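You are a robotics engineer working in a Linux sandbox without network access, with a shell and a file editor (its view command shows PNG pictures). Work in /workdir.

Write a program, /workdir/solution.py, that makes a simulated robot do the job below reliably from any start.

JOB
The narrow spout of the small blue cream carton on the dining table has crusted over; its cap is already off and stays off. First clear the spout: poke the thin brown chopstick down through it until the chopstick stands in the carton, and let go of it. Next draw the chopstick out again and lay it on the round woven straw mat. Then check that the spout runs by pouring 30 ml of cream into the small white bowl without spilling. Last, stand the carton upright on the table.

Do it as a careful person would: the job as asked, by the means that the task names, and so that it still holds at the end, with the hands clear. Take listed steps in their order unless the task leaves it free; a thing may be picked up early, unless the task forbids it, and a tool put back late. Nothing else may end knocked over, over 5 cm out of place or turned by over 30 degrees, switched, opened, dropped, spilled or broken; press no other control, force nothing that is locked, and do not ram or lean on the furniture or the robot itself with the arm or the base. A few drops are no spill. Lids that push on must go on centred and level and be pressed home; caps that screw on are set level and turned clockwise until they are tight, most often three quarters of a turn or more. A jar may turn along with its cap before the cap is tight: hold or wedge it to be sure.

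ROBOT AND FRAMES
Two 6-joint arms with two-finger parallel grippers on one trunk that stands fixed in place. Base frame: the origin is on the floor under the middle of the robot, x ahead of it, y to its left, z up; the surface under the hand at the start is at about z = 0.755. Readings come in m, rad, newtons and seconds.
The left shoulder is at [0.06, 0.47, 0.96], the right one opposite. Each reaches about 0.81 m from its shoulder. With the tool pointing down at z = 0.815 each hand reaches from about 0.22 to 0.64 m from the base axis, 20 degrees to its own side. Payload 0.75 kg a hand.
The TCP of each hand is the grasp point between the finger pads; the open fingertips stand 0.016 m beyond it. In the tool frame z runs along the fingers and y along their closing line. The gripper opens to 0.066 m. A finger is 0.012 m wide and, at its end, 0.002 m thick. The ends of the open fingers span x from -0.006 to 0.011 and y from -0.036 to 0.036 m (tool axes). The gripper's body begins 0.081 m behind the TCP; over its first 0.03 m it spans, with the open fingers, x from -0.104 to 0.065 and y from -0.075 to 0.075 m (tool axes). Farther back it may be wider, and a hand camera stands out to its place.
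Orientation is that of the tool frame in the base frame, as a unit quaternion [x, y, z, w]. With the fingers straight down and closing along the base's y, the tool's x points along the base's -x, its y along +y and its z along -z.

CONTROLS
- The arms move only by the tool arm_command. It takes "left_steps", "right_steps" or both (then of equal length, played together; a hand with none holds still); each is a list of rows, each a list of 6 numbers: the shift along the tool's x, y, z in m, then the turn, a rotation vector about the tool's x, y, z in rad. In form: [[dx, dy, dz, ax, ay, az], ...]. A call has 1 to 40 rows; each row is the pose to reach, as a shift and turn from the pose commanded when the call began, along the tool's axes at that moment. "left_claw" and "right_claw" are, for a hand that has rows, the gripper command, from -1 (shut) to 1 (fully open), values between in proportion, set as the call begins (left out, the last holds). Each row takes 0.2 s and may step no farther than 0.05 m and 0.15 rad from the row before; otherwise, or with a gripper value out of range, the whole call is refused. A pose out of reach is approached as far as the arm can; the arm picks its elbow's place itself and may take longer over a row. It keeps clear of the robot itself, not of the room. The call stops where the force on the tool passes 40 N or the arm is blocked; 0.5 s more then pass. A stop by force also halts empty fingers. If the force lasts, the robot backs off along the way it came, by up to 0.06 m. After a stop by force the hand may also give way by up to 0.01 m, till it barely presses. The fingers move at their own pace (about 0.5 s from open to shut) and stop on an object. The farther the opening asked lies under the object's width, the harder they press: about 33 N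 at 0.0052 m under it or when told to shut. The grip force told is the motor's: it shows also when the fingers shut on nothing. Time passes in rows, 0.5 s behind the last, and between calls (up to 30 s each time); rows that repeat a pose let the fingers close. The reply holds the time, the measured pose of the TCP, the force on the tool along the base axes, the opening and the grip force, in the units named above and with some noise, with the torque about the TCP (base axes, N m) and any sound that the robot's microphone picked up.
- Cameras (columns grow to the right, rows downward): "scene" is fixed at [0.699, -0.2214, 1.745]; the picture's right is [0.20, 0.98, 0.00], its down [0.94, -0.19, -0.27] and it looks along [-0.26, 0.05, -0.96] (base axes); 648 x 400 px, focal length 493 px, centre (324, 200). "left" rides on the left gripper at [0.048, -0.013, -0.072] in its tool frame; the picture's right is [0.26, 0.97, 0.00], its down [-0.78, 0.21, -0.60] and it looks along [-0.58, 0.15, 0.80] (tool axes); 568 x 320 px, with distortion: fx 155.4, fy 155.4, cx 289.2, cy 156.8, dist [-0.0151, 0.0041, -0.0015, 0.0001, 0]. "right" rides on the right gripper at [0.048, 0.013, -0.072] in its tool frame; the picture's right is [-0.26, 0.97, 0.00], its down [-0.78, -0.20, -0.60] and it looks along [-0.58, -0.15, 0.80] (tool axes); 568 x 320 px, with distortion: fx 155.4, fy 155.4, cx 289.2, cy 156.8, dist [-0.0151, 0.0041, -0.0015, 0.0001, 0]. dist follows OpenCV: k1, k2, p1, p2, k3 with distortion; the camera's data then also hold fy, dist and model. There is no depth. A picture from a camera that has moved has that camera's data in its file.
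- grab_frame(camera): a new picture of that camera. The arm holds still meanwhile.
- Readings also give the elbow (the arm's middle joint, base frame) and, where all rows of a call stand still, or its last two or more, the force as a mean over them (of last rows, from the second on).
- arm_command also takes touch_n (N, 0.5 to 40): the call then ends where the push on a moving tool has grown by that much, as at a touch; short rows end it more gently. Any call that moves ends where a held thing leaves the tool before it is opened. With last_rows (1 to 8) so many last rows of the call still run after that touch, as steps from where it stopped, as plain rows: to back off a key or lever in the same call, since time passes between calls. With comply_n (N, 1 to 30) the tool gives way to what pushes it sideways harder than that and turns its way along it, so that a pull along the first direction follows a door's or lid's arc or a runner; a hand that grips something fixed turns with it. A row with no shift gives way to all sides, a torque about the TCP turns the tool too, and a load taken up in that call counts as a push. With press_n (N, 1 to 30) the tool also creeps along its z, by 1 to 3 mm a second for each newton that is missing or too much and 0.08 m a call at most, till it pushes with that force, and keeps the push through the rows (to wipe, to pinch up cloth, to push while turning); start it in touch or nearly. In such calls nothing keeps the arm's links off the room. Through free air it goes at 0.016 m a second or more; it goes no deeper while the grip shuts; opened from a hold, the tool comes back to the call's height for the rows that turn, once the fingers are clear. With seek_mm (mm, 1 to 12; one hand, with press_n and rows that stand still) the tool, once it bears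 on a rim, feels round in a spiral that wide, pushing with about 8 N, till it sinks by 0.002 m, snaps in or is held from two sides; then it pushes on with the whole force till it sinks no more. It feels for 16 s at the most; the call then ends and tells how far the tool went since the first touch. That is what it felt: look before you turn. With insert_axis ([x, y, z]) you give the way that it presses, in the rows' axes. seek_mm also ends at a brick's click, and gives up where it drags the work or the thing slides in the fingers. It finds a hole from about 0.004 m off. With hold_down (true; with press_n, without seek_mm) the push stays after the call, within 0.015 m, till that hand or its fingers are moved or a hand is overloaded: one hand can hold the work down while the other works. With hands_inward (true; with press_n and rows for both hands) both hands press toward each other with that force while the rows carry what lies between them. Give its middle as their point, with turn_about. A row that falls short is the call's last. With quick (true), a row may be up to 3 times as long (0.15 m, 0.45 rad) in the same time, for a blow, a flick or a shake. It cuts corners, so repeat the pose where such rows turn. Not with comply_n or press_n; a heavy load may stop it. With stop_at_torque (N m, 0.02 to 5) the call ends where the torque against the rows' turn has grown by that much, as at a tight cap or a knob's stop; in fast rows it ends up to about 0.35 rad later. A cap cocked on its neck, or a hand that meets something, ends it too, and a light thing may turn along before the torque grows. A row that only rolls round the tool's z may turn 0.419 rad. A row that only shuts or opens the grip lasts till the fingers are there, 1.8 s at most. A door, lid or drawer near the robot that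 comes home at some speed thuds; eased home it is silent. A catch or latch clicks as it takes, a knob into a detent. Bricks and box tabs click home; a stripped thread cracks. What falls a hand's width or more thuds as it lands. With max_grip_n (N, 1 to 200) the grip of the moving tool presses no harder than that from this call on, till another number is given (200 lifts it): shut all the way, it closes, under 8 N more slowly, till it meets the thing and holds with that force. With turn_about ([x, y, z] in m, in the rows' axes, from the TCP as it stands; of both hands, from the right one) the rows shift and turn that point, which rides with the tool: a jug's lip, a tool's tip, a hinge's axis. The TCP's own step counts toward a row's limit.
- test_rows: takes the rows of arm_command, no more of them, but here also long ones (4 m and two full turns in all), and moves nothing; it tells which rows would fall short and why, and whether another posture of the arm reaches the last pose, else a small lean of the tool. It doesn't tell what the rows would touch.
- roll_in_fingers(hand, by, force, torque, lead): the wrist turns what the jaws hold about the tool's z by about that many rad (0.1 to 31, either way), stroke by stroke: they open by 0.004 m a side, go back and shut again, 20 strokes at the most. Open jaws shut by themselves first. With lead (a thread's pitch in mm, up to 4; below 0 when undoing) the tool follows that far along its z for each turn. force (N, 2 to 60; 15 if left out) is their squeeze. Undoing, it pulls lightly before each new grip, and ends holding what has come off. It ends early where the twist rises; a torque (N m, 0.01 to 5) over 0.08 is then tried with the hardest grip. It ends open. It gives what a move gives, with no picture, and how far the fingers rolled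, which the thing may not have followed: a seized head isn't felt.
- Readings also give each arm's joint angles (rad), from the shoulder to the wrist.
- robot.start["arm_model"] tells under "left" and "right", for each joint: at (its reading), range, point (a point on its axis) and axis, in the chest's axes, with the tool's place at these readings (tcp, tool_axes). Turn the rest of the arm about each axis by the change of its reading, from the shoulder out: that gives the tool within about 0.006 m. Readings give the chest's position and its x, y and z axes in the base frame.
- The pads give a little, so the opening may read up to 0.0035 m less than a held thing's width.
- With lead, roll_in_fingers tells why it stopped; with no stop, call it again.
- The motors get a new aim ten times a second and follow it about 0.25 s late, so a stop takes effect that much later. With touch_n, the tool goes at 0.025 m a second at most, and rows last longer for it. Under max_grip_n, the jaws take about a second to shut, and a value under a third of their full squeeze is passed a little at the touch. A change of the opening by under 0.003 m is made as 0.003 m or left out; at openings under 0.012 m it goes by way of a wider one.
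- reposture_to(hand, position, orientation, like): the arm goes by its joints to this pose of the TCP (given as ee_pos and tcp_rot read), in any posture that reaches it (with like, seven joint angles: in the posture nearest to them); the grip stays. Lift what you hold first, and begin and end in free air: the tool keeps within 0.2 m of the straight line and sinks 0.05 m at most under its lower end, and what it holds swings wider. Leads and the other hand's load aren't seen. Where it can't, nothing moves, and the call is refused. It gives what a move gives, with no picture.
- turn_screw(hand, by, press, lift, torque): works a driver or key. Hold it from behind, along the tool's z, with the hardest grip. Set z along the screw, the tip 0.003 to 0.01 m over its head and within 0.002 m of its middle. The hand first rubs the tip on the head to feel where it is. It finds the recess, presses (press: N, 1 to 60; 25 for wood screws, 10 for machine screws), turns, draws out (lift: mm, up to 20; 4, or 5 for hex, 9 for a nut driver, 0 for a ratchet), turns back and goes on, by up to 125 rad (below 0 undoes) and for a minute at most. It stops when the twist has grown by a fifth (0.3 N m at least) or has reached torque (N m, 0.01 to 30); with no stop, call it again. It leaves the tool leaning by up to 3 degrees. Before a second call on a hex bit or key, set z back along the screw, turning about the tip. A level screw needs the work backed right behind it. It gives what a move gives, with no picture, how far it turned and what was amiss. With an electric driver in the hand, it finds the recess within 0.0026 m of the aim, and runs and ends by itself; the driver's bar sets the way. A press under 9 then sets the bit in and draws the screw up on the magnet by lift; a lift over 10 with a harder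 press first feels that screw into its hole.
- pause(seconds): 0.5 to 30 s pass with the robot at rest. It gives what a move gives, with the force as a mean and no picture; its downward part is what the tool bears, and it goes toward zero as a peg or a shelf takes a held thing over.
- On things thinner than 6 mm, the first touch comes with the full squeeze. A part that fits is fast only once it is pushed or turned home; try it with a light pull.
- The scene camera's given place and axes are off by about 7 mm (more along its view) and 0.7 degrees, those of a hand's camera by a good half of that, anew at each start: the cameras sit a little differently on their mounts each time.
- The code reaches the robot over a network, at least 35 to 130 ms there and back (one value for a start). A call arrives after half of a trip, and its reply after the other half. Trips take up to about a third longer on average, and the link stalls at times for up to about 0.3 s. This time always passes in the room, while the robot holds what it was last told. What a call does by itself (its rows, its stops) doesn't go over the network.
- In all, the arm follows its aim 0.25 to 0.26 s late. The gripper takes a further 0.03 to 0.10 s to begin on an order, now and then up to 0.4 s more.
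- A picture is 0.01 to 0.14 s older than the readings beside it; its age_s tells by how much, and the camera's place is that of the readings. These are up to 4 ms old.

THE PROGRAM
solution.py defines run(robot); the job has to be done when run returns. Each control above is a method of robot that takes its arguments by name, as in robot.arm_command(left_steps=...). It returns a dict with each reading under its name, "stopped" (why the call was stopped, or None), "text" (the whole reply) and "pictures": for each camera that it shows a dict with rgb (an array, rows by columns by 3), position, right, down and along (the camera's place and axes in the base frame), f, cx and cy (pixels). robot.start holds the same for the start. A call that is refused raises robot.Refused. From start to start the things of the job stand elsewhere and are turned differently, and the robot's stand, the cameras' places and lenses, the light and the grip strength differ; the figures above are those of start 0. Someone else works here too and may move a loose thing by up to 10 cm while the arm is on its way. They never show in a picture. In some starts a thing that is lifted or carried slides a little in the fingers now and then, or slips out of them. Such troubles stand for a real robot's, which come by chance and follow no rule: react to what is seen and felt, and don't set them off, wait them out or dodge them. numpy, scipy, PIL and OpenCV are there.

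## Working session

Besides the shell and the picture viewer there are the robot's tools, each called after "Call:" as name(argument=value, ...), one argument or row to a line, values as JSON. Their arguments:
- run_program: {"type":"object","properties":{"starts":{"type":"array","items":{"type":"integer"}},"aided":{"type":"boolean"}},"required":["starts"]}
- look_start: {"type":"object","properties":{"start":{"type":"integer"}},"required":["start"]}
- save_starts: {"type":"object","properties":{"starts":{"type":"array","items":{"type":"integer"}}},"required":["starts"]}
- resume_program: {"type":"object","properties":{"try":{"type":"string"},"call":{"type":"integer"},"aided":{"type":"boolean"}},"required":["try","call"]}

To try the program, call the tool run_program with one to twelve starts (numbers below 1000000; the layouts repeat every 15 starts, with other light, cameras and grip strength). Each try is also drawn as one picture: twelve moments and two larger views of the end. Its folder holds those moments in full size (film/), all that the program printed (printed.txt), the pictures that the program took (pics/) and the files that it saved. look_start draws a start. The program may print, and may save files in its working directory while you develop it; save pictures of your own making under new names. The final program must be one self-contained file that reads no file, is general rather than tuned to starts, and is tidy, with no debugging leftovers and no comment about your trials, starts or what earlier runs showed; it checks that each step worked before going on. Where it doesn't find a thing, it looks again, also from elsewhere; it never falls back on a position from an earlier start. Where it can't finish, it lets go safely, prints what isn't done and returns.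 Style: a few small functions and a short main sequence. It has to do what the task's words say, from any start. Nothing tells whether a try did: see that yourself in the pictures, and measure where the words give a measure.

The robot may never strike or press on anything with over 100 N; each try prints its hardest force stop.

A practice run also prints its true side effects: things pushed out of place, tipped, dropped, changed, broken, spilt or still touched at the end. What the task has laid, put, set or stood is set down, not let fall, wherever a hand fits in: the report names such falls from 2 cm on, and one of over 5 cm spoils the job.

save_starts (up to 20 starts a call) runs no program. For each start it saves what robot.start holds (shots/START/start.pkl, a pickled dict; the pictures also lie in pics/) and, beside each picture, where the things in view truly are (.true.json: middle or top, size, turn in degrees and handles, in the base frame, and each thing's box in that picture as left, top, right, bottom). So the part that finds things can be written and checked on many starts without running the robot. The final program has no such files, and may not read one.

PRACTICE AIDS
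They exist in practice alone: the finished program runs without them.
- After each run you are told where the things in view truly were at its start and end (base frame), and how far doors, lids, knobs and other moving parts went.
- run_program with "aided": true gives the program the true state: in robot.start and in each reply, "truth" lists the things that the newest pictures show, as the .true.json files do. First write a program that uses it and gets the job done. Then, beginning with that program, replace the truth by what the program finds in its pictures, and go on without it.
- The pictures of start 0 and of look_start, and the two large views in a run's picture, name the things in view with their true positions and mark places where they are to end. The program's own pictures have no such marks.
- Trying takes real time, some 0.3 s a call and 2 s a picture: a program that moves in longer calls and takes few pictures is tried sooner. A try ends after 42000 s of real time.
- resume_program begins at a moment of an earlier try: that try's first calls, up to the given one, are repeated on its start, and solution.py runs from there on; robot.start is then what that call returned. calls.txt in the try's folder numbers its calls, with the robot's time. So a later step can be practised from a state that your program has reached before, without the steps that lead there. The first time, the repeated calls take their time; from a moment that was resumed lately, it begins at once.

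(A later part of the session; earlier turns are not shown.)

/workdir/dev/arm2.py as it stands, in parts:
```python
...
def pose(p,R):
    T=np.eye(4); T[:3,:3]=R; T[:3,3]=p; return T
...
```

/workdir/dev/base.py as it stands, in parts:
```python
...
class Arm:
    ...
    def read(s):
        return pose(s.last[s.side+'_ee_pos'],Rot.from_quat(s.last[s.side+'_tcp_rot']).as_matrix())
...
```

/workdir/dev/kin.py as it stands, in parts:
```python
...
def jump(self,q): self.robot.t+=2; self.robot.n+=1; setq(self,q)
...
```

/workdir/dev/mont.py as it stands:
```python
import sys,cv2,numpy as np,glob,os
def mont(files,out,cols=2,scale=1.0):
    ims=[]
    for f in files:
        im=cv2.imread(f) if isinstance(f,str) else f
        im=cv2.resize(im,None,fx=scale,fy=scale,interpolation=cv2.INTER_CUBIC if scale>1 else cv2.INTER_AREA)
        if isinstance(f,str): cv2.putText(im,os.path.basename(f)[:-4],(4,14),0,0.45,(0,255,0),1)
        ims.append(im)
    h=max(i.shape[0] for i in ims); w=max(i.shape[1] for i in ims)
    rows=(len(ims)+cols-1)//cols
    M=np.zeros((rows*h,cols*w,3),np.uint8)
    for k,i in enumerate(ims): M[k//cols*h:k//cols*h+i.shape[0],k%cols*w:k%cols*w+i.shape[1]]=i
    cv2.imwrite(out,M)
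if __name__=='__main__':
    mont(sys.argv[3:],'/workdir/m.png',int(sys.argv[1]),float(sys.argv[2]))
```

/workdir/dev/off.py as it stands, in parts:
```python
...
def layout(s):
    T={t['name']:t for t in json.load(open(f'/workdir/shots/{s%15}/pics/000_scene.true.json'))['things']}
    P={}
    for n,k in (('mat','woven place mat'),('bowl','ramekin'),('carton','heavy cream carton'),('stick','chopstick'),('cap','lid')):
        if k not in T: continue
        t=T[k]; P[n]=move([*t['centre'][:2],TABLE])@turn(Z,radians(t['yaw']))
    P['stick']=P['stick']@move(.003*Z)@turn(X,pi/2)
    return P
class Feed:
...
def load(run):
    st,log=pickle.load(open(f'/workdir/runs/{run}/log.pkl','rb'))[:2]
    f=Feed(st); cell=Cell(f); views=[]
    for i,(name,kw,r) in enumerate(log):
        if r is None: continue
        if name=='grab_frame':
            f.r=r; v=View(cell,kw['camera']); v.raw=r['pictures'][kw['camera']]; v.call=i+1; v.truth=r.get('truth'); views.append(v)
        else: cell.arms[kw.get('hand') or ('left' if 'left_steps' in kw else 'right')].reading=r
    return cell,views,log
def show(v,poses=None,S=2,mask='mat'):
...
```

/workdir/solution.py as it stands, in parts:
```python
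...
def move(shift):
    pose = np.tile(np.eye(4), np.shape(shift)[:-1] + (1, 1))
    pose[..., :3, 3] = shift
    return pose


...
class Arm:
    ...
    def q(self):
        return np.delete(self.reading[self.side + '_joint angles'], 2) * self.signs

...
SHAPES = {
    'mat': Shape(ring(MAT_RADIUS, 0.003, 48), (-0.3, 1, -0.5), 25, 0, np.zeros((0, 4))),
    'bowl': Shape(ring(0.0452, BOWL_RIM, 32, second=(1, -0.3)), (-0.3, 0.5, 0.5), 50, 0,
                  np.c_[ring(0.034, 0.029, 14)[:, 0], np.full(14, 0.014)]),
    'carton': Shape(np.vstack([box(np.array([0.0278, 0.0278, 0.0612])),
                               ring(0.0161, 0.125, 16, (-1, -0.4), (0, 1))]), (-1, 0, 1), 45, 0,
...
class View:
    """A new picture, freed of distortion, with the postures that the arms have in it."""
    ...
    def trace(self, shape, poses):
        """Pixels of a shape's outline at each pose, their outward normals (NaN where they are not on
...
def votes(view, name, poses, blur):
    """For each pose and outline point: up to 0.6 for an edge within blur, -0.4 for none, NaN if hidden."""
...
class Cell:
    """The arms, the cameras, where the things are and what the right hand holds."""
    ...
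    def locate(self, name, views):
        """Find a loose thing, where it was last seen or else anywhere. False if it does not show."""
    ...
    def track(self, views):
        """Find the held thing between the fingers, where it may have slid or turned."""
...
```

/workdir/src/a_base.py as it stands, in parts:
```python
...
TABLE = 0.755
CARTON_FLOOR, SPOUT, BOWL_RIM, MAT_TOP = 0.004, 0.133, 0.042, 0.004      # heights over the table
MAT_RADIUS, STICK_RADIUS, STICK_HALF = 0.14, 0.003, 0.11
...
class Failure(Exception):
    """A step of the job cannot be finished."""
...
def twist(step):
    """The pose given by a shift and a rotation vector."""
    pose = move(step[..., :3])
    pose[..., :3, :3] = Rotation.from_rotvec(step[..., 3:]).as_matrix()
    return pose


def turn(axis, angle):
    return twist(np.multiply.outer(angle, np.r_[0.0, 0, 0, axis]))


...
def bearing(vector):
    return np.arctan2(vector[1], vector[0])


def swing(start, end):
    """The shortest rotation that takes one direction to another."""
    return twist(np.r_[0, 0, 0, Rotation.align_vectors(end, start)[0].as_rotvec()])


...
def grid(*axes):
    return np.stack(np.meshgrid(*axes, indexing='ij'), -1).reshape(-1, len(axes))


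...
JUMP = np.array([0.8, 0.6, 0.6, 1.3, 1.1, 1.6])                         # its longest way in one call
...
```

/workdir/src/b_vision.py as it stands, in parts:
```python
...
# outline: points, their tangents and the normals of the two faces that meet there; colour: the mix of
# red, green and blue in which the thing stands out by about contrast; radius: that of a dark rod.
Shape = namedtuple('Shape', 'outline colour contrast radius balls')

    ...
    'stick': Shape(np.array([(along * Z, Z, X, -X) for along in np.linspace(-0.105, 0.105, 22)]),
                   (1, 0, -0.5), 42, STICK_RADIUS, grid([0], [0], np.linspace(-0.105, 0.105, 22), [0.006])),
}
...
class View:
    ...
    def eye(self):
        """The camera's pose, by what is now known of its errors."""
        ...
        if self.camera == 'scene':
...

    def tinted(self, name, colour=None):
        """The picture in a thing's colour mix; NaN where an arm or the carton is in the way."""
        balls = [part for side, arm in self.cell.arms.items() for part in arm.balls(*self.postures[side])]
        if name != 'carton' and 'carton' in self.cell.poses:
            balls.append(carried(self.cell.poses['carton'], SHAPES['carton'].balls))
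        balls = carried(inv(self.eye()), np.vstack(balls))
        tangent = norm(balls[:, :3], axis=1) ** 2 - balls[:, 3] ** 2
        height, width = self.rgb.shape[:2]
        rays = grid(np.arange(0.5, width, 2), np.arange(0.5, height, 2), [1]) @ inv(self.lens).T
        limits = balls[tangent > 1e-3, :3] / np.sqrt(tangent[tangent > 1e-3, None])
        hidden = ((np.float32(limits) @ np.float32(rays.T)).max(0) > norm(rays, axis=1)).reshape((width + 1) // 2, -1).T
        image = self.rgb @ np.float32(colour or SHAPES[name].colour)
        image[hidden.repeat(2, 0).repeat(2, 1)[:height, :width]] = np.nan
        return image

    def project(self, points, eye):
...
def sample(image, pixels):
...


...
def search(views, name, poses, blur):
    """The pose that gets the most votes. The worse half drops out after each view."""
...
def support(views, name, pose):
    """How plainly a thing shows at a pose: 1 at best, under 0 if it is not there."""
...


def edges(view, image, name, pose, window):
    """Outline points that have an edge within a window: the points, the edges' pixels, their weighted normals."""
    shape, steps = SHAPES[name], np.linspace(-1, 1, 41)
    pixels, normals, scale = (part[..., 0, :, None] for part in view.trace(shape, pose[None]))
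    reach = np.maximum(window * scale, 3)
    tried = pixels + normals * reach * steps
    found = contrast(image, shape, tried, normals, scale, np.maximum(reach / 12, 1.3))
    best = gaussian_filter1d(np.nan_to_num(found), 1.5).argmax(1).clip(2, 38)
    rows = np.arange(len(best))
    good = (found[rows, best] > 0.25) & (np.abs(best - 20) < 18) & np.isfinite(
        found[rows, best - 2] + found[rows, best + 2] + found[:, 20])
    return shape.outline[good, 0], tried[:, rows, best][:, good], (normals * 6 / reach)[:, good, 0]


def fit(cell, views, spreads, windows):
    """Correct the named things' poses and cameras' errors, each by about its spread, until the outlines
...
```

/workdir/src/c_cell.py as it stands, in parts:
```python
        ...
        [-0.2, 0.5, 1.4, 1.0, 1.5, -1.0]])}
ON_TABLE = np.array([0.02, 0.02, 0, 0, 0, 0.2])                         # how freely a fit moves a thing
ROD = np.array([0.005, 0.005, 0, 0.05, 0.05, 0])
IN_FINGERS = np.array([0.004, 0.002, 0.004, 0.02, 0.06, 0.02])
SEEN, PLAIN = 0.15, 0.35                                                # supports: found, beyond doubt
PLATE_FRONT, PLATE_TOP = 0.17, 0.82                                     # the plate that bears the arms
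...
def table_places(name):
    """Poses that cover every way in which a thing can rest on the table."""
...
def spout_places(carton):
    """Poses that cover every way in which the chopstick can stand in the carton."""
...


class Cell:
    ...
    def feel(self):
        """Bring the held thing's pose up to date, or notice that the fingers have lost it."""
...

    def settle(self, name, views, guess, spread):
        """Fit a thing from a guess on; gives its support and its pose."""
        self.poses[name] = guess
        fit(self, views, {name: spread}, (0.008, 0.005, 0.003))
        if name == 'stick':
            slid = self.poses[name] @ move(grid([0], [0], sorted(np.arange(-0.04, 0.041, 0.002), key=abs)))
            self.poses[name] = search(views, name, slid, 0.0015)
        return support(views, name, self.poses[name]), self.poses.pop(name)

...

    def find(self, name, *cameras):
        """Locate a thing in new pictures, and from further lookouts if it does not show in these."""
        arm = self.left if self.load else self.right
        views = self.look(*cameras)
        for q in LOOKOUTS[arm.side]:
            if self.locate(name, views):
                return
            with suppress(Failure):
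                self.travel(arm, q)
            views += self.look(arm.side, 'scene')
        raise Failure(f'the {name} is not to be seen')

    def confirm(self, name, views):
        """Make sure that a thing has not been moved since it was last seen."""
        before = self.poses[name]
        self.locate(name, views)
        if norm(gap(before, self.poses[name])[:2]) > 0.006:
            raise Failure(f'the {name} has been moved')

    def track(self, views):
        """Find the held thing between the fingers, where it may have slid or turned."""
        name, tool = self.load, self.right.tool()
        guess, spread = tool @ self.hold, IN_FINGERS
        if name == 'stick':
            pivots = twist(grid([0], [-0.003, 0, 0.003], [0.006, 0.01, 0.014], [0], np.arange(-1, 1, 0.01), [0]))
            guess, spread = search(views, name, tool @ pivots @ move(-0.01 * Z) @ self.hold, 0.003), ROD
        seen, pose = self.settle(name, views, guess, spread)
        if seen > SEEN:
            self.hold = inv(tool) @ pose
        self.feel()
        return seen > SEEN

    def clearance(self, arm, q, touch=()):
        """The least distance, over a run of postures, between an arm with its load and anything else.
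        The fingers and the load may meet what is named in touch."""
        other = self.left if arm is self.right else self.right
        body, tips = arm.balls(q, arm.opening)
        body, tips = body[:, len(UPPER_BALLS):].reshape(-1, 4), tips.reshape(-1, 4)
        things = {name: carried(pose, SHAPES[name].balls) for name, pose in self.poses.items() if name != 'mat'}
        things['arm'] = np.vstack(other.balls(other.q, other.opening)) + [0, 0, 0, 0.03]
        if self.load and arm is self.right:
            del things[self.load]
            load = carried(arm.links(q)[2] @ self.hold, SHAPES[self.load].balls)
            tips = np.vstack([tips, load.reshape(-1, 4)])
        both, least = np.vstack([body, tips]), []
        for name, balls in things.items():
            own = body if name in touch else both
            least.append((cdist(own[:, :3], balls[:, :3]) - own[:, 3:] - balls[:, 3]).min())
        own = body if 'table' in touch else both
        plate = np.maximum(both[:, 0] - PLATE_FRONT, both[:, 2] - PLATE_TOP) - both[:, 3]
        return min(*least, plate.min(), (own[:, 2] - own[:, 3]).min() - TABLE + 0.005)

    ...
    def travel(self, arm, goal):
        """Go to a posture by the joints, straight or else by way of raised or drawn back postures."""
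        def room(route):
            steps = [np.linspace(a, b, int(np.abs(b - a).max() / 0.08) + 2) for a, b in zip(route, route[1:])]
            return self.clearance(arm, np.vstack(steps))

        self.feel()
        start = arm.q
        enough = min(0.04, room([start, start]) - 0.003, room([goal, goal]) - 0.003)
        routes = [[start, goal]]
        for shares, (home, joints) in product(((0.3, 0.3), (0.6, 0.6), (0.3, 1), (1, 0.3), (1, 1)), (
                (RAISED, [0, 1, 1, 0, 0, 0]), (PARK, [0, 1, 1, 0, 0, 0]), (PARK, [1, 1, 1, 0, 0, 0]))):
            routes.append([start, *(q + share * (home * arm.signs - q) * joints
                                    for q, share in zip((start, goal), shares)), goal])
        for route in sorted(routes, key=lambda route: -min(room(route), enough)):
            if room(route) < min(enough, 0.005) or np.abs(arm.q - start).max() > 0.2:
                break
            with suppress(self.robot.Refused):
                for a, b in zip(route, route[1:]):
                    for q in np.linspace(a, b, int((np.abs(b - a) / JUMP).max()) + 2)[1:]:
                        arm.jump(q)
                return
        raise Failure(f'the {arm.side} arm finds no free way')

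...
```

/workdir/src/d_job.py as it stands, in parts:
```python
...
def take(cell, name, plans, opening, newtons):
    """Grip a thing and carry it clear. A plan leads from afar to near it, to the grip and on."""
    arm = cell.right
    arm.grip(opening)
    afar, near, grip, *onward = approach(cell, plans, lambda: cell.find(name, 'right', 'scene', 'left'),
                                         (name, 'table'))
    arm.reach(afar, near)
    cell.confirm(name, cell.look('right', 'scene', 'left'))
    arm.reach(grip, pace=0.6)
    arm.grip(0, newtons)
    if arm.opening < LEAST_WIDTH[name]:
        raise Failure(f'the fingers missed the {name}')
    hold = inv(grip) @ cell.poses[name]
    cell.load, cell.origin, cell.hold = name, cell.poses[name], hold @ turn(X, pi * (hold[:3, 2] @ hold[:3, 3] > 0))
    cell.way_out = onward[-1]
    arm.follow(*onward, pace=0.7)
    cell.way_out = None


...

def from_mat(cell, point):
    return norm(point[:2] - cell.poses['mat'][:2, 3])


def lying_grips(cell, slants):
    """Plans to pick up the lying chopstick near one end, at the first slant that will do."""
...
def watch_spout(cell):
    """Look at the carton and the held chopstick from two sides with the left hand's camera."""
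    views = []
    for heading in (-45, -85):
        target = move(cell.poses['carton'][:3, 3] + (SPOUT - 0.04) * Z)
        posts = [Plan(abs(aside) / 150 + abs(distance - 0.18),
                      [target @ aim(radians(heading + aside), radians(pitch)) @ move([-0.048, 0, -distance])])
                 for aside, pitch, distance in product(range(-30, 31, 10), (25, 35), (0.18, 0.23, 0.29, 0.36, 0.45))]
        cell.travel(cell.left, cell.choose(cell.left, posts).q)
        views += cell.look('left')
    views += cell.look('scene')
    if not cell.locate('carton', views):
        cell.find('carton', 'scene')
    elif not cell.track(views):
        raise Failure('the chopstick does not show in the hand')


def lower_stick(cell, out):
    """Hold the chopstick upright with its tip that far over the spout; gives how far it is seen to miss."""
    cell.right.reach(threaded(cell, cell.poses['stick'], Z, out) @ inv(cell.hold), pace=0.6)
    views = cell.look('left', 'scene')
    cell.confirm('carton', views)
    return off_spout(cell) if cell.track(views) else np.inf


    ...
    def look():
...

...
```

```bash
cd /workdir; export OMP_NUM_THREADS=1 OPENBLAS_NUM_THREADS=1; cat > dev/wrap.py <<'E'


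# ---- dev wrapper
import pickle as _pk, traceback as _tb, time as _tm
np.set_printoptions(precision=4, suppress=True, linewidth=170)
_run = run
_CASES, _OUT = [], []
def _say(*a, loud=False):
    _OUT.append(' '.join(map(str, a)))
    if loud: print(_OUT[-1][:150])
class _Rec:
    def __init__(s, robot):
        s._r = robot; s.start = robot.start; s.Refused = robot.Refused; s.log = []; s.truth = {}
        for t in robot.start.get('truth') or []: s.truth[t['name']] = t
    def __getattr__(s, name):
        def call(**kw):
            try: r = getattr(s._r, name)(**kw)
            except s._r.Refused as e:
                s.log.append((name, kw, None)); _say(len(s.log), 'REFUSED', name, e, loud=True); raise
            s.log.append((name, kw, r))
            if r.get('stopped'): _say(len(s.log), 'STOPPED', r['stopped'], loud=True)
            for t in r.get('truth') or []: s.truth[t['name']] = t
            return r
        return call
def run(robot):
    rec = _Rec(robot)
    try: _run(rec)
    except Exception: _tb.print_exc(); _say(_tb.format_exc())
    _say('cpu', _tm.process_time(), 'calls', len(rec.log))
    _pk.dump((rec.start, rec.log, _CASES), open('log.pkl', 'wb')); open('verbose.txt', 'w').write('\n'.join(_OUT) + '\n')
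_init = View.__init__
def _vinit(s, cell, camera): _init(s, cell, camera); s.call = len(cell.robot.log)
View.__init__ = _vinit
def _case(c, kind, name, views):
    _CASES.append(dict(kind=kind, name=name, call=len(c.robot.log), views=[(v.call, v.camera, v.postures) for v in views], poses=dict(c.poses), load=c.load, hold=c.hold,
                       errors={k: e.copy() for k, e in c.errors.items()}, readings={k: a.reading for k, a in c.arms.items()}, truth=dict(c.robot.truth)))
_STEPS = ('poke_spout', 'lay_stick', 'pour_cream', 'stand_carton', 'find_things', 'let_go')
def _spy(cls, name, fmt, pre=None):
    f = getattr(cls, name) if isinstance(cls, type) else cls[name]
    def g(*a, **k):
        if pre: pre(*a)
        try: r = f(*a, **k)
        except Failure as e:
            if name in _STEPS: _say(len(a[0].robot.log), 'FAILURE', name, e, loud=True)
            raise
        t = fmt(r, *a)
        if t: _say(len(a[0].robot.log), name, t)
        return r
    g.__doc__ = f.__doc__
    if isinstance(cls, type): setattr(cls, name, g)
    else: cls[name] = g
_NM = {'mat': 'woven place mat', 'bowl': 'ramekin', 'carton': 'heavy cream carton', 'stick': 'chopstick', 'cap': 'lid'}
def _tr(c, n, p):
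    t = c.robot.truth.get(_NM[n])
    if not t: return ''
    mid = p[:3, 3] + p[:3, 2] * {'mat': .002, 'bowl': .021, 'carton': .0665, 'stick': 0, 'cap': .0055}[n]
    return 'err %s tilt %s' % (((mid - t['centre']) * 1e3).round(0), t.get('tilt'))
_spy(Cell, 'locate', lambda r, *a: None, lambda c, n, v: _case(c, 'locate', n, v))
_spy(Cell, 'track', lambda r, *a: None, lambda c, v: _case(c, 'track', c.load, v))
_spy(Cell, 'settle', lambda r, c, n, v, *a: None if (n != 'stick' and len(v) == 1 and r[0] > .35) else '%s %.2f %s z %s %s' % (n, r[0], r[1][:3, 3], r[1][:3, 2].round(2), _tr(c, n, r[1])))
_spy(Cell, 'choose', lambda r, c, arm, *a: '%s cost %.2f q %s' % (arm.side, r.cost, r.q.round(2)))
_spy(globals(), 'lower_stick', lambda r, c, o: 'out %.3f miss %.4f hold %s %s' % (o, r, c.hold[:3, 3], c.hold[:3, 2]))
_spy(globals(), 'take', lambda r, c, n, *a: '%s width %.4f' % (n, c.right.opening))
_spy(globals(), 'tip', lambda r, c, t, s: 'to %.1f is %.1f ml %.1f t %.0f' % (np.degrees(t), np.degrees(np.arccos(c.poses['carton'][2, 2])), r, c.right.reading['t']))
for _n in _STEPS: _spy(globals(), _n, lambda r, c: 'DONE t %.0f' % c.right.reading['t'])
E
cat > dev/replay.py <<'E'
# re-run a run's own code on its logged replies with the present wrapper (rewrites log.pkl, verbose.txt)
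import sys,pickle,os
for run in sys.argv[1:]:
    src=open(run+'/solution.py').read().split('# ---- dev wrapper')[0]+open('/workdir/dev/wrap.py').read()
    st,log=pickle.load(open(run+'/log.pkl','rb'))[:2]
    class Ref(Exception): pass
    class R:
        start=st; Refused=Ref; i=0
        def __getattr__(s,name):
            def call(**kw):
                n,k,r=log[R.i]; R.i+=1; assert n==name
                if r is None: raise Ref('refused')
                return r
            return call
    g={}; exec(src,g); here=os.getcwd(); os.chdir(run); g['run'](R()); os.chdir(here)
E
cat >> dev/off.py <<'E'
NM={'mat':'woven place mat','bowl':'ramekin','carton':'heavy cream carton','stick':'chopstick','cap':'lid'}
def cases(run,name=None,kind=None,calls=None):
    st,log,C=pickle.load(open(f'{run}/log.pkl','rb')); f=Feed(st)
    for c in C:
        if (name and c['name']!=name) or (kind and c['kind']!=kind) or (calls and c['call'] not in calls): continue
        cell=Cell(f); cell.poses=dict(c['poses']); cell.load,cell.hold=c['load'],c['hold']
        for k,e in c['errors'].items(): cell.errors[k][:]=e
        for k,r in c['readings'].items(): cell.arms[k].reading=r
        V=[]
        for call,cam,post in c['views']:
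            f.r=log[call-1][2]; v=View(cell,cam); v.postures=post; v.call=call; V.append(v)
        yield c,cell,V
def crop(v,pose,name='stick',size=300,mask='stick',dots=True):
    px=v.trace(SHAPES[name],pose[None])[0][:,0]; H,W=v.rgb.shape[:2]
    ok=np.isfinite(px[0])&(px[0]>-20)&(px[0]<W+20)&(px[1]>-20)&(px[1]<H+20)
    if not ok.any(): return np.zeros((size,size,3),np.uint8)
    px=px[:,ok]; c=(px.min(1)+px.max(1))/2; h=max((px.max(1)-px.min(1)).max()/2+15,30); S=int(np.clip(size/(2*h)+1,1,5))
    im=show(v,{name:pose} if dots else {name:move([9,9,9])},S,mask)
    im=cv2.resize(cv2.getRectSubPix(im,(int(2*h*S),)*2,tuple(map(float,c*S))),(size,size),interpolation=cv2.INTER_AREA)
    cv2.putText(im,f'{v.camera} {v.call}',(4,14),0,.45,(0,255,255),1); return im
E
python dev/replay.py runs/016_start0 runs/016_start2 & python dev/replay.py runs/016_start7 runs/016_start13 >/dev/null; wait
cat > dev/t8.py <<'E'
exec(open('/workdir/dev/off.py').read())
ims=[]
for run,calls in (('13',[79]),('7',[86,162]),('0',[99,152]),('2',[169])):
    for c,cell,V in cases(f'runs/016_start{run}','stick',None,calls):
        (cell.locate('stick',V) if c['kind']=='locate' else cell.track(V))
        for v in V:
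            vt=votes(v,'stick',cell.poses['stick'][None],.0015)[0]; print(run,c['call'],v.camera,' '.join('%d'%round((x+.4)*9) if np.isfinite(x) else '.' for x in vt), '%.1f px'%np.nanmedian(v.trace(SHAPES['stick'],cell.poses['stick'][None])[2]*.006))
            ims.append(crop(v,cell.poses['stick'],size=280))
mont(ims,'m.png',6,1)
E
python dev/t8.py
```

```text
86 FAILURE poke_spout the stick has been moved
13 79 right . . . . . . . . . . . 9 9 9 9 9 7 3 0 0 3 5 6.1 px
13 79 scene . . . . . . . . . . . . . . . . . . . . . . 1.9 px
13 79 left 0 0 0 0 0 2 2 3 4 5 5 4 2 3 4 4 3 1 1 2 3 3 1.3 px
7 86 right . . . . . . . . . . . . . 6 4 2 3 2 1 1 1 2 12.5 px
7 86 scene 6 9 7 . . . . . . 5 5 6 7 5 5 . . . . . . . 2.4 px
7 86 left 3 6 7 6 5 4 4 5 . . . . . . . . . . . . . . 1.4 px
7 162 left 7 8 2 7 8 9 9 9 9 9 9 9 9 9 9 . . . . . . . 3.9 px
7 162 scene 3 4 7 8 9 9 9 9 9 9 9 9 9 9 9 . . . . . . . 3.3 px
0 99 right 0 2 5 6 7 4 . . . . . . . . . . . . . . . . 13.7 px
0 99 scene . . . 6 3 4 5 7 9 9 8 9 9 7 7 9 9 9 9 0 1 1 3.0 px
0 99 left 4 4 2 2 4 6 5 5 5 5 5 6 5 . . . . . . . . . 1.2 px
0 152 right . . . . . . . . . . . . . . . . . . . . . 5 4.7 px
0 152 scene . . . . . . . . . . . . . . . . . . . . . . 3.4 px
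0 152 left . . . . . . . . . . . . . 7 9 9 5 9 9 9 9 . 4.3 px
2 169 scene . . . . . . . . . . . . . . . . . . . . . . 2.9 px
2 169 left 9 9 9 9 9 9 9 9 9 9 9 9 9 9 9 9 9 9 9 1 0 5 2.1 px
2 169 right 2 3 4 5 6 6 8 9 9 9 9 9 8 9 9 9 9 8 9 9 9 9 1.4 px
```

View /workdir/m.png

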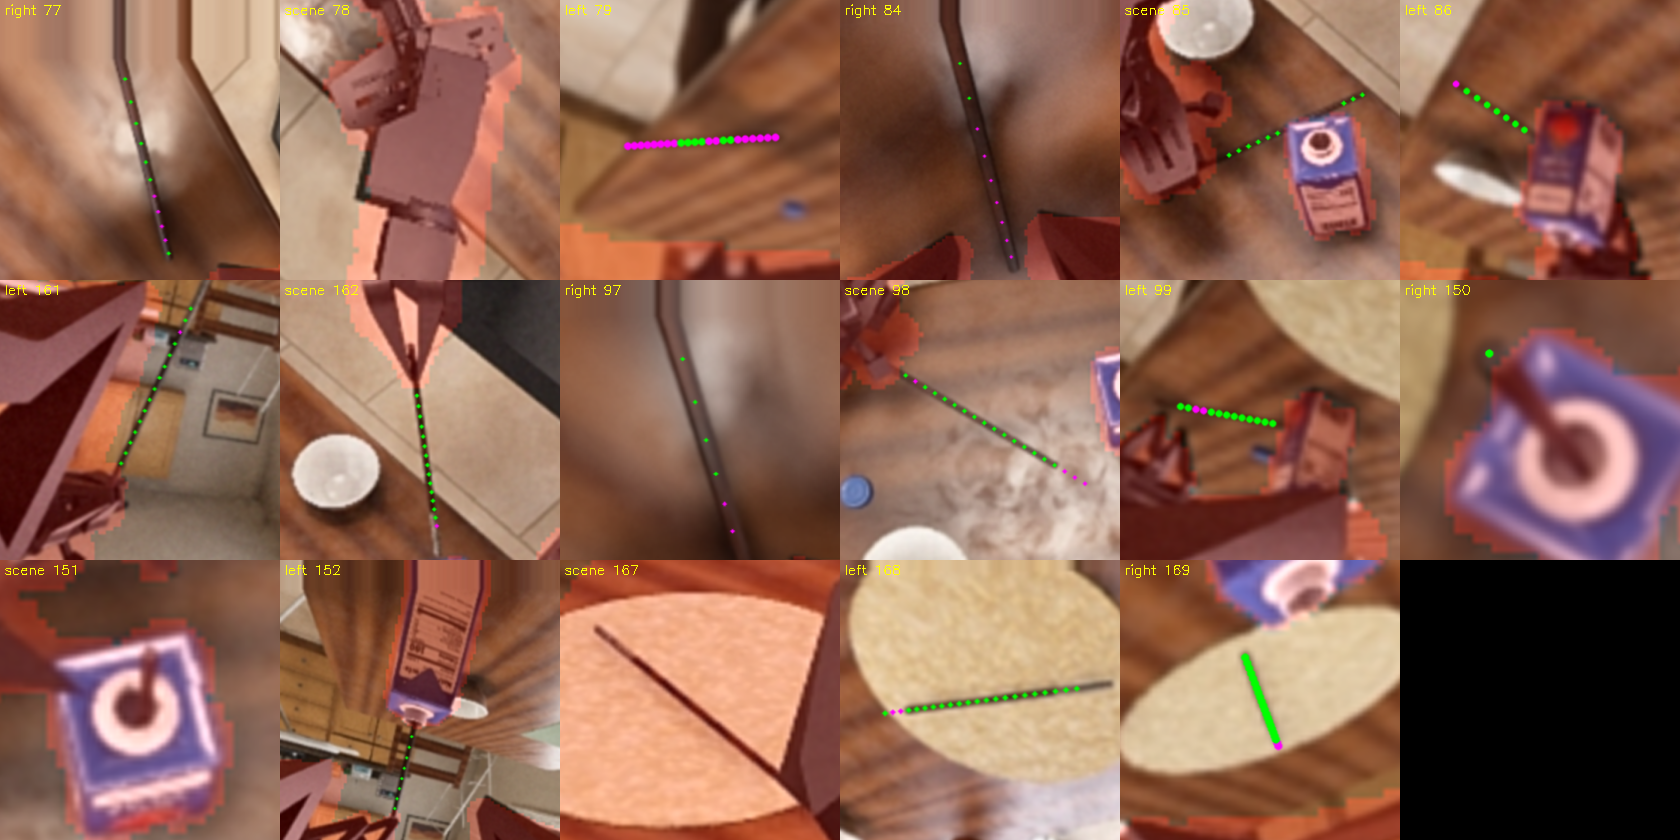

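```bash
cd /workdir; export OMP_NUM_THREADS=1 OPENBLAS_NUM_THREADS=1; cat > dev/t9.py <<'E'
exec(open('/workdir/dev/off.py').read())
# gather colour samples at the true stick (lying) in all views
rows=[]; neg=[]
rng=np.random.default_rng(0)
def gather(cell,V,P,out):
    for v in V:
        m=v.tinted('stick'); px,nr,sc=v.trace(SHAPES['stick'],P); half=.003*sc; span=np.maximum(.0015*sc,1.8); core=np.maximum(half-span,0)
        S=[[sample(v.rgb[...,k]+0*m,px+nr*o).ravel() for k in range(3)] for o in (-half-span,-core,core,half+span)]
        R=np.c_[2*half.ravel(),np.array(S).reshape(12,-1).T]; out.append(R[np.isfinite(R).all(1)])
for run in sorted(glob.glob('runs/016*')):
    for c,cell,V in cases(run,'stick','locate'):
        t=c['truth']['chopstick']
        if t['centre'][2]>.76: continue
        if len(V)>10: 
            cell.locate('stick',V); G=cell.poses['stick'][:3,3]-t['centre']; G[2]=0
        P=move(G+[*t['centre'][:2],.758])@turn(Z,radians(t['yaw']))@turn(X,pi/2)
        cell.poses['stick']=P; fit(cell,V,{'stick':np.r_[.002,0.001,0,0,.01,0]},(.005,.003)); gather(cell,V,cell.poses['stick'][None],rows)
        T=table_places('stick'); T=T[(T[:,0,3]>.45)&(T[:,0,3]<.7)&(T[:,1,3]<0)&(np.abs(T[:,1,2])>.9)]; gather(cell,V,T[rng.choice(len(T),60)],neg)
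pickle.dump((np.vstack(rows),np.vstack(neg)),open('/tmp/st.pkl','wb'))
E
python dev/t9.py; cat > dev/t10.py <<'E'
import pickle,numpy as np
np.set_printoptions(precision=2,suppress=True,linewidth=180)
A,B=pickle.load(open('/tmp/st.pkl','rb'))
def con(R,f):
    a,b,c,d=(f(R[:,1+3*k:4+3*k]) for k in range(4)); l,r=a-b,d-c
    return np.minimum((l+r)/2,2*np.minimum(l,r))
F={'lin':lambda c:c@[1,0,-.5]/42,'logR':lambda c:np.log(c[:,0]+10),'logRG':lambda c:np.log(c@[.6,.4,0]+10),'logmix':lambda c:np.log(np.maximum(c@[1,0,-.3],0)+10),'logmix5':lambda c:np.log(np.maximum(c@[1,0,-.5],0)+10)}
for lo,hi in ((0,1.6),(1.6,2.2),(2.2,3),(3,4.5),(4.5,8),(8,30)):
    a,b=(R[(R[:,0]>lo)&(R[:,0]<=hi)] for R in (A,B)); print(lo,hi,len(a),len(b),np.median(a[:,1:7],0))
    for n,f in F.items():
        p,q=con(a,f),con(b,f); print('   ',n.ljust(8),np.percentile(p,[10,25,50,75]),np.percentile(q,[75,90,97]),'%.2f'%(p>np.percentile(q,95)).mean())
E
python dev/t10.py
```

```text
0 1.6 261 17679 [136.26  84.13  55.59 104.97  59.76  37.84]
    lin      [-0.1   0.22  0.41  0.56] [0.  0.2 0.3] 0.70
    logR     [-0.06  0.11  0.2   0.26] [0.   0.08 0.13] 0.75
    logRG    [-0.06  0.12  0.21  0.28] [0.   0.09 0.14] 0.75
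    logmix   [-0.05  0.1   0.18  0.24] [0.   0.08 0.12] 0.74
    logmix5  [-0.05  0.09  0.17  0.22] [0.   0.07 0.11] 0.74
1.6 2.2 267 22473 [152.15  97.27  64.03  98.39  62.45  45.08]
    lin      [0.55 0.64 0.84 1.28] [-0.08  0.15  0.32] 0.99
    logR     [0.21 0.29 0.4  0.63] [-0.03  0.06  0.13] 0.99
    logRG    [0.21 0.31 0.43 0.69] [-0.03  0.06  0.14] 0.99
    logmix   [0.22 0.28 0.37 0.56] [-0.03  0.06  0.12] 0.99
    logmix5  [0.21 0.26 0.35 0.5 ] [-0.03  0.06  0.12] 0.99
2.2 3 675 39397 [137.43  90.07  67.37  89.45  55.17  42.5 ]
    lin      [0.41 0.62 0.8  0.93] [-0.12  0.08  0.24] 0.95
    logR     [0.18 0.3  0.38 0.48] [-0.04  0.03  0.09] 0.95
    logRG    [0.18 0.3  0.4  0.5 ] [-0.04  0.03  0.1 ] 0.94
    logmix   [0.2  0.3  0.37 0.45] [-0.04  0.03  0.09] 0.96
    logmix5  [0.2  0.29 0.35 0.42] [-0.04  0.03  0.09] 0.96
3 4.5 280 18603 [115.69  72.82  49.91  77.92  45.08  33.77]
    lin      [0.1  0.54 0.76 1.  ] [-0.1   0.06  0.2 ] 0.89
    logR     [-0.11  0.24  0.4   0.56] [-0.03  0.03  0.08] 0.86
    logRG    [-0.18  0.24  0.41  0.59] [-0.03  0.03  0.09] 0.84
    logmix   [-0.05  0.26  0.39  0.51] [-0.04  0.02  0.08] 0.89
    logmix5  [0.06 0.27 0.39 0.49] [-0.04  0.02  0.08] 0.90
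4.5 8 93 3110 [149.06 119.68 104.19  87.96  61.68  55.85]
    lin      [-0.1   0.2   0.76  1.14] [-0.08  0.03  0.16] 0.81
    logR     [-0.21  0.09  0.46  0.63] [-0.03  0.01  0.06] 0.80
    logRG    [-0.27  0.1   0.49  0.67] [-0.03  0.02  0.06] 0.78
    logmix   [-0.13  0.11  0.43  0.58] [-0.03  0.01  0.06] 0.82
    logmix5  [-0.05  0.11  0.38  0.51] [-0.03  0.01  0.06] 0.85
8 30 33 478 [104.49  66.84  57.2   74.79  43.07  37.65]
    lin      [-0.13  0.29  0.57  0.99] [-0.05  0.03  0.1 ] 0.88
    logR     [-0.15  0.17  0.39  0.59] [-0.02  0.02  0.06] 0.85
    logRG    [-0.18  0.23  0.41  0.67] [-0.02  0.02  0.06] 0.85
    logmix   [-0.11  0.17  0.37  0.51] [-0.02  0.01  0.05] 0.88
    logmix5  [-0.11  0.17  0.33  0.46] [-0.02  0.01  0.05] 0.88
```

```bash
cd /workdir; export OMP_NUM_THREADS=1 OPENBLAS_NUM_THREADS=1; python - <<'E'
def sub(p,*pairs):
    s=open(p).read()
    for a,b in pairs:
        assert s.count(a)==1,(a,s.count(a)); s=s.replace(a,b)
    open(p,'w').write(s)
open('/workdir/dev/sub.py','w').write('''def sub(p,*pairs):
    p='/workdir/src/'+{'a':'a_base','b':'b_vision','c':'c_cell','d':'d_job'}[p]+'.py'; s=open(p).read()
    for a,b in pairs:
        if isinstance(a,tuple): i=s.index(a[0]); j=s.index(a[1],i) if a[1] else len(s); s=s[:i]+b+s[j:]
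        else: assert s.count(a)==1,(a,s.count(a)); s=s.replace(a,b)
    open(p,'w').write(s)
''')
exec(open('/workdir/dev/sub.py').read())
sub('b',("(1, 0, -0.5), 42, STICK_RADIUS","(1, 0, -0.3), 0.28, STICK_RADIUS"),
("by about contrast; radius: that of a dark rod.","by about contrast; radius: that of a dark\n# rod, whose contrast is taken as a log ratio so that it holds in shadows too."),
("        image[hidden.repeat(2, 0).repeat(2, 1)[:height, :width]] = np.nan\n        return image\n",
 "        image[hidden.repeat(2, 0).repeat(2, 1)[:height, :width]] = np.nan\n        return np.log(np.maximum(image, 0) + 10) if SHAPES[name].radius else image\n"),
("def edges(view","""def slide(views, pose):
    \"\"\"The chopstick's pose, shifted along its axis until it ends where it is seen to end.\"\"\"
    shifts = np.arange(-0.044, 0.045, 0.002)
    poses = pose @ move(np.outer(shifts, Z))
    total = sum(np.nansum(votes(view, 'stick', poses, 0.0015), 1) for view in views)
    return poses[2 + (np.convolve(total, np.ones(5), 'valid') - 100 * np.abs(shifts[2:-2])).argmax()]


def edges(view"""))
sub('c',(("ON_TABLE = ","SEEN, PLAIN"),'''# How freely a fit may shift and turn a thing, along its own axes.
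ON_TABLE = np.array([0.02, 0.02, 0, 0, 0, 0.2])
LYING = np.array([0.005, 0.0005, 0, 0, 0.05, 0])
LEANING = np.array([0.005, 0.005, 0, 0.05, 0.05, 0])
IN_FINGERS = np.array([0.004, 0.002, 0.004, 0.02, 0.06, 0.02])
'''),
(("    def settle(","    def find("),'''    def settle(self, name, views, guess, spread, ends=False):
        """Fit a thing from a guess on, a chopstick's ends too if asked; gives its support and its pose."""
        self.poses[name] = guess
        fit(self, views, {name: spread}, (0.008, 0.005, 0.003))
        pose = self.poses.pop(name)
        pose = slide(views, pose) if ends else pose
        return support(views, name, pose), pose

    def settle_loose(self, name, views, guess):
        """The same for a thing at rest: on the table, on the mat or on the carton's floor."""
        if name != 'stick':
            return self.settle(name, views, guess, ON_TABLE)
        if guess[2, 2] > 0.7:
            sunk = guess @ move((TABLE + CARTON_FLOOR + STICK_HALF * guess[2, 2] - guess[2, 3]) * Z)
            return self.settle(name, views, sunk, LEANING)
        height = TABLE + STICK_RADIUS + MAT_TOP * (self.from_mat(guess[:3, 3]) < MAT_RADIUS)
        level = move([*guess[:2, 3], height]) @ turn(Z, bearing(guess[:3, 2]) + pi / 2) @ turn(X, pi / 2)
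        return self.settle(name, views, level, LYING, ends=True)

    def from_mat(self, point):
        return norm(point[:2] - self.poses['mat'][:2, 3])

    def locate(self, name, views):
        """Find a loose thing, where it was last seen or else anywhere. False if it does not show."""
        last = self.poses.get(name)
        found = [] if last is None else [self.settle_loose(name, views, last)]
        if not found or found[0][0] < PLAIN:
            for places in [table_places(name)] + ([spout_places(self.poses['carton'])] if name == 'stick' else []):
                guess = search(views, name, places, 0.003 if name == 'stick' else 0.005)
                found.append(self.settle_loose(name, views, guess))
        best, pose = max(found, key=lambda entry: entry[0])
        if best > SEEN or last is not None:
            self.poses[name] = pose if best > SEEN else last
        return best > SEEN

'''),
(("    def confirm(","    def clearance("),'''    def confirm(self, name, views):
        """Make sure that a thing has not been moved since it was last seen; gives how far off it shows."""
        before = self.poses[name]
        self.locate(name, views)
        shift = self.poses[name][:3, 3] - before[:3, 3]
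        if norm(shift) > 0.009:
            raise Failure(f'the {name} has been moved')
        return shift

    def track(self, views, ends=False):
        """Find the held thing between the fingers, where it may have slid or turned."""
        name, tool = self.load, self.right.tool()
        guess, spread = tool @ self.hold, IN_FINGERS
        if name == 'stick':
            pivots = twist(grid([0], [-0.003, 0, 0.003], [0.006, 0.01, 0.014], [0], np.arange(-1, 1, 0.01), [0]))
            guess, spread = search(views, name, tool @ pivots @ move(-0.01 * Z) @ self.hold, 0.003), LEANING
        seen, pose = self.settle(name, views, guess, spread, ends)
        if seen > SEEN:
            self.hold = inv(tool) @ pose
        self.feel()
        return seen > SEEN

'''),
('''                    for q in np.linspace(a, b, int((np.abs(b - a) / JUMP).max()) + 2)[1:]:
                        arm.jump(q)
''','''                    for q in np.linspace(a, b, int((np.abs(b - a) / JUMP).max()) + 2)[1:-1]:
                        q[4] = np.copysign(max(abs(q[4]), 0.25), q[4])  # a straight wrist is refused
                        with suppress(self.robot.Refused):
                            arm.jump(q)
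                    arm.jump(b)
'''))
sub('d',('''def from_mat(cell, point):
    return norm(point[:2] - cell.poses['mat'][:2, 3])


''',''),
("    cell.confirm(name, cell.look('right', 'scene', 'left'))\n","    grip = move(cell.confirm(name, cell.look('right', 'scene', 'left'))) @ grip\n"),
("elif not cell.track(views):","elif not cell.track(views, ends=True):"),
("if cell.track(views) else np.inf","if cell.track(views, ends=out > 0) else np.inf"))
s=open('/workdir/src/d_job.py').read().replace("from_mat(cell, ","cell.from_mat("); open('/workdir/src/d_job.py','w').write(s)
E
cat > dev/t11.py <<'E'
exec(open('/workdir/dev/off.py').read())
# true vs best false support for the stick
for run in sys.argv[1:]:
    G=None
    for c,cell,V in cases(run):
        if G is None or c['name']=='carton' and c['kind']=='locate':
            G=cell.poses['carton'][:3,3]-c['truth'][NM['carton']]['centre']; G[2]=0
        if c['name']!='stick': continue
        t=c['truth']['chopstick']; out=[]
        if c['kind']=='locate':
            ok=cell.locate('stick',V); P=cell.poses.get('stick',np.eye(4))
            for pl in (table_places('stick'),spout_places(cell.poses['carton'])):
                far=norm((inv(P)@pl@[0,0,.08,1])[:,:2],axis=1)+norm((inv(P)@pl@[0,0,-.08,1])[:,:2],axis=1)>.05
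                if far.any(): s,p=cell.settle_loose('stick',V,search(V,'stick',pl[far],.003)); out.append('%.2f@%s'%(s,p[:2,3]))
        else: ok=cell.track(V,ends=cell.hold[0,2]<-.9); P=cell.poses['stick']
        print(run[-8:],c['call'],c['kind'][0],len(V),'z%.1f'%P[2,2],'sup %.2f'%support(V,'stick',P),((P[:3,3]-t['centre']-G)*1e3).round(0),*out)
E
python dev/t11.py runs/016_start0 runs/016_start13 > /tmp/a & python dev/t11.py runs/016_start2 runs/016_start7; wait; cat /tmp/a
```

```text
6_start2 73 l 21 z0.0 sup 0.78 [-2. -1. -1.] 0.25@[ 0.65 -0.05] -0.44@[ 0.37 -0.18]
6_start2 80 l 3 z0.0 sup 0.56 [-3.  3. -0.] 0.31@[ 0.64 -0.05] -0.35@[ 0.37 -0.19]
6_start2 86 l 3 z0.0 sup 0.46 [-1.  7.  0.] 0.28@[ 0.64 -0.05] -0.33@[ 0.37 -0.2 ]
6_start2 104 t 3 z1.0 sup 0.87 [-0.  1.  0.]
6_start2 109 t 2 z1.0 sup 0.80 [-0.  0.  2.]
6_start2 114 t 2 z1.0 sup 0.81 [-0.  0.  0.]
6_start2 119 t 2 z1.0 sup 0.77 [ 0. -0.  4.]
6_start2 128 l 3 z1.0 sup 0.73 [-2.  0.  0.] 0.49@[ 0.28 -0.45] 0.33@[ 0.38 -0.2 ]
6_start2 136 l 3 z1.0 sup 0.73 [-2. -1. -0.] 0.33@[0.41 0.1 ] 0.39@[ 0.38 -0.19]
6_start2 141 l 3 z1.0 sup 0.68 [-2. -2. -0.] 0.34@[0.4  0.09] 0.37@[ 0.38 -0.19]
6_start2 147 t 2 z1.0 sup 0.75 [-1.  0. -1.]
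6_start2 157 t 2 z0.0 sup 0.42 [11. -1.  4.]
6_start2 169 l 3 z-0.0 sup -0.59 [12.  5. 15.] 0.28@[ 0.29 -0.37] -0.28@[ 0.37 -0.19]
6_start7 74 l 21 z0.0 sup 0.91 [-0. -1. -1.] 0.05@[ 0.58 -0.52] -0.46@[ 0.44 -0.14]
6_start7 80 l 3 z0.0 sup 0.51 [ 0. -1. -1.] 0.39@[0.34 0.38] -0.15@[ 0.44 -0.14]
6_start7 86 l 3 z0.0 sup 0.40 [-2. -0. -1.] 0.44@[0.34 0.38] 0.08@[ 0.44 -0.14]
6_start7 105 t 3 z1.0 sup 0.89 [0. 0. 1.]
6_start7 117 t 3 z1.0 sup 0.90 [-0.  2.  1.]
6_start7 129 t 3 z1.0 sup 0.90 [-0.  2.  1.]
6_start7 134 t 2 z1.0 sup 0.84 [-0.  0.  1.]
6_start7 137 t 2 z1.0 sup 0.82 [-1.  0.  3.]
6_start7 145 l 3 z1.0 sup 0.72 [-1.  1. -0.] 0.17@[ 0.52 -0.57] 0.37@[ 0.44 -0.15]
6_start7 153 l 3 z1.0 sup 0.70 [-1.  1. -0.] 0.49@[ 0.34 -0.23] 0.35@[ 0.44 -0.15]
6_start7 157 l 3 z1.0 sup 0.65 [-1.  1. -0.] 0.40@[ 0.34 -0.22] 0.47@[ 0.44 -0.13]
6_start7 162 t 2 z1.0 sup 0.70 [-2. -0.  8.]
6_start7 172 t 2 z0.1 sup 0.82 [-16. -28.   4.]
6_start7 178 t 2 z0.0 sup 0.86 [1. 2. 2.]
6_start7 191 l 3 z0.0 sup 0.80 [1. 1. 1.] 0.17@[ 0.58 -0.54] -0.20@[ 0.43 -0.14]
6_start0 73 l 21 z0.0 sup 0.67 [-1. -3.  0.] -0.06@[0.38 0.38] -0.50@[ 0.54 -0.18]
6_start0 80 l 3 z0.0 sup 0.69 [-51. 670.   0.] 0.08@[ 0.36 -0.55] 0.00@[ 0.53 -0.19]
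6_start0 86 l 3 z0.0 sup 0.69 [-107.  712.    0.] 0.35@[ 0.49 -0.33] 0.00@[ 0.53 -0.19]
6_start0 94 l 3 z0.0 sup 0.34 [28. 30. -0.] 0.69@[0.38 0.38] 0.00@[ 0.53 -0.19]
6_start0 99 l 3 z0.0 sup 0.69 [-107.  712.    0.] 0.28@[ 0.52 -0.3 ] 0.00@[ 0.53 -0.19]
6_start0 116 t 3 z1.0 sup 0.74 [1. 0. 1.]
6_start0 121 t 2 z1.0 sup 0.77 [ 0. -1. -1.]
6_start0 126 t 2 z1.0 sup 0.74 [ 1. -1.  1.]
6_start0 129 t 2 z1.0 sup 0.73 [ 0. -0.  3.]
6_start0 138 l 3 z1.0 sup 0.67 [-0. -2. -0.] 0.59@[0.38 0.39] 0.26@[ 0.53 -0.17]
6_start0 146 l 3 z1.0 sup 0.60 [-1. -2. -0.] 0.57@[0.38 0.38] 0.07@[ 0.52 -0.19]
6_start0 152 l 3 z1.0 sup 0.54 [-1. -2. -0.] 0.56@[0.38 0.38] -0.10@[ 0.54 -0.18]
6_start0 157 t 2 z1.0 sup 0.61 [-1. -1.  5.]
6_start0 169 t 2 z0.0 sup 0.82 [ 0. -1.  1.]
6_start0 182 l 3 z0.0 sup 0.77 [-0. -2.  1.] 0.27@[ 0.36 -0.55] -0.28@[ 0.54 -0.18]
_start13 73 l 21 z0.0 sup 0.85 [-1.  2. -1.] 0.22@[0.73 0.27] -0.45@[ 0.6 -0.1]
_start13 79 l 3 z0.0 sup 0.32 [-30. 150.  -0.] 0.33@[ 0.31 -0.35] -0.09@[ 0.6 -0.1]
_start13 83 l 5 z0.0 sup 0.49 [-1.  2. -0.] 0.26@[ 0.43 -0.18] -0.16@[ 0.6  -0.11]
_start13 87 l 3 z0.0 sup 0.56 [-2.  2. -0.] 0.20@[ 0.43 -0.25] -0.10@[ 0.6  -0.11]
_start13 92 l 3 z0.0 sup 0.52 [-1.  1. -0.] 0.15@[ 0.43 -0.18] -0.10@[ 0.6  -0.11]
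_start13 108 t 3 z1.0 sup 0.86 [-2.  2.  1.]
_start13 122 t 3 z1.0 sup 0.87 [  3. -13.   2.]
_start13 126 t 2 z1.0 sup 0.77 [ 1. -1.  2.]
_start13 129 t 2 z1.0 sup 0.74 [-0. -4.  3.]
_start13 138 l 3 z1.0 sup 0.73 [ 1. -2. -0.] 0.35@[ 0.75 -0.03] 0.08@[ 0.6 -0.1]
_start13 147 l 3 z1.0 sup 0.60 [ 1. -2. -0.] 0.38@[ 0.44 -0.16] 0.40@[ 0.6  -0.11]
_start13 153 l 3 z1.0 sup 0.57 [ 1. -2. -0.] 0.49@[ 0.44 -0.16] -0.02@[ 0.6 -0.1]
_start13 160 t 2 z1.0 sup 0.73 [-1. -8.  7.]
```

```bash
cd /workdir; export OMP_NUM_THREADS=1 OPENBLAS_NUM_THREADS=1; cat > dev/t12.py <<'E'
exec(open('/workdir/dev/off.py').read())
ims=[]
def tp(c,cell,G):
    t=c['truth']['chopstick']; return move(G+t['centre'])@turn(Z,radians(t['yaw']))@turn(X,pi/2)
for run,call,G in (('0',94,[0,.004,0]),('2',169,[.002,-.009,0])):
    for c,cell,V in cases(f'runs/016_start{run}','stick',None,[call]):
        P=tp(c,cell,np.array(G)); print(c['truth']['chopstick'],cell.poses['stick'][:3,2:].T)
        if run=='2': P=move(P[:3,3])@swing(Z,cell.poses['stick'][:3,2])
        for v in V:
            vt=votes(v,'stick',P[None],.0015)[0]; print(run,c['call'],v.camera,' '.join('%d'%round((x+.4)*9) if np.isfinite(x) else '.' for x in vt))
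            ims.append(crop(v,P,size=400))
for c,cell,V in cases(f'runs/016_start0','stick',None,[80]):
    cell.locate('stick',V); ims+= [cv2.resize(show(V[2],S=1),(400,400))]
for c,cell,V in cases(f'runs/016_start7','stick',None,[153]):
    s,p=cell.settle_loose('stick',V,search(V,'stick',table_places('stick'),.003)); ims+= [crop(V[k],p,size=400) for k in (1,2)]
mont(ims,'m.png',3,1)
E
python dev/t12.py
```

```text
{'name': 'chopstick', 'centre': [0.489, -0.335, 0.758], 'size': [0.006, 0.22, 0.006], 'yaw': -42.0, 'tilt': 113, 'foot_top_z': [0.754, 0.762]} [[ 0.66  0.75 -0.02]
 [ 0.49 -0.33  0.75]]
0 94 right . . . . . . . . . . . . 9 9 9 9 9 7 3 5 6 7
0 94 scene 9 9 9 9 8 9 9 7 6 9 7 7 6 3 0 0 1 5 4 . . .
0 94 left . . . . . . 0 3 1 0 0 0 0 2 5 4 2 0 0 0 3 2
{'name': 'chopstick', 'centre': [0.545, 0.161, 0.762], 'size': [0.006, 0.22, 0.006], 'yaw': 160.0, 'tilt': 67, 'foot_top_z': [0.758, 0.766]} [[-0.34 -0.94 -0.01]
 [ 0.55  0.16  0.78]]
2 169 scene . . . . . . . . . . . . . . . . . . . . . .
2 169 left 0 0 0 0 0 0 0 0 0 0 0 0 0 0 0 0 0 0 0 0 0 0
2 169 right 3 4 4 4 6 9 9 9 9 9 8 9 9 9 9 9 8 8 7 9 9 6
```

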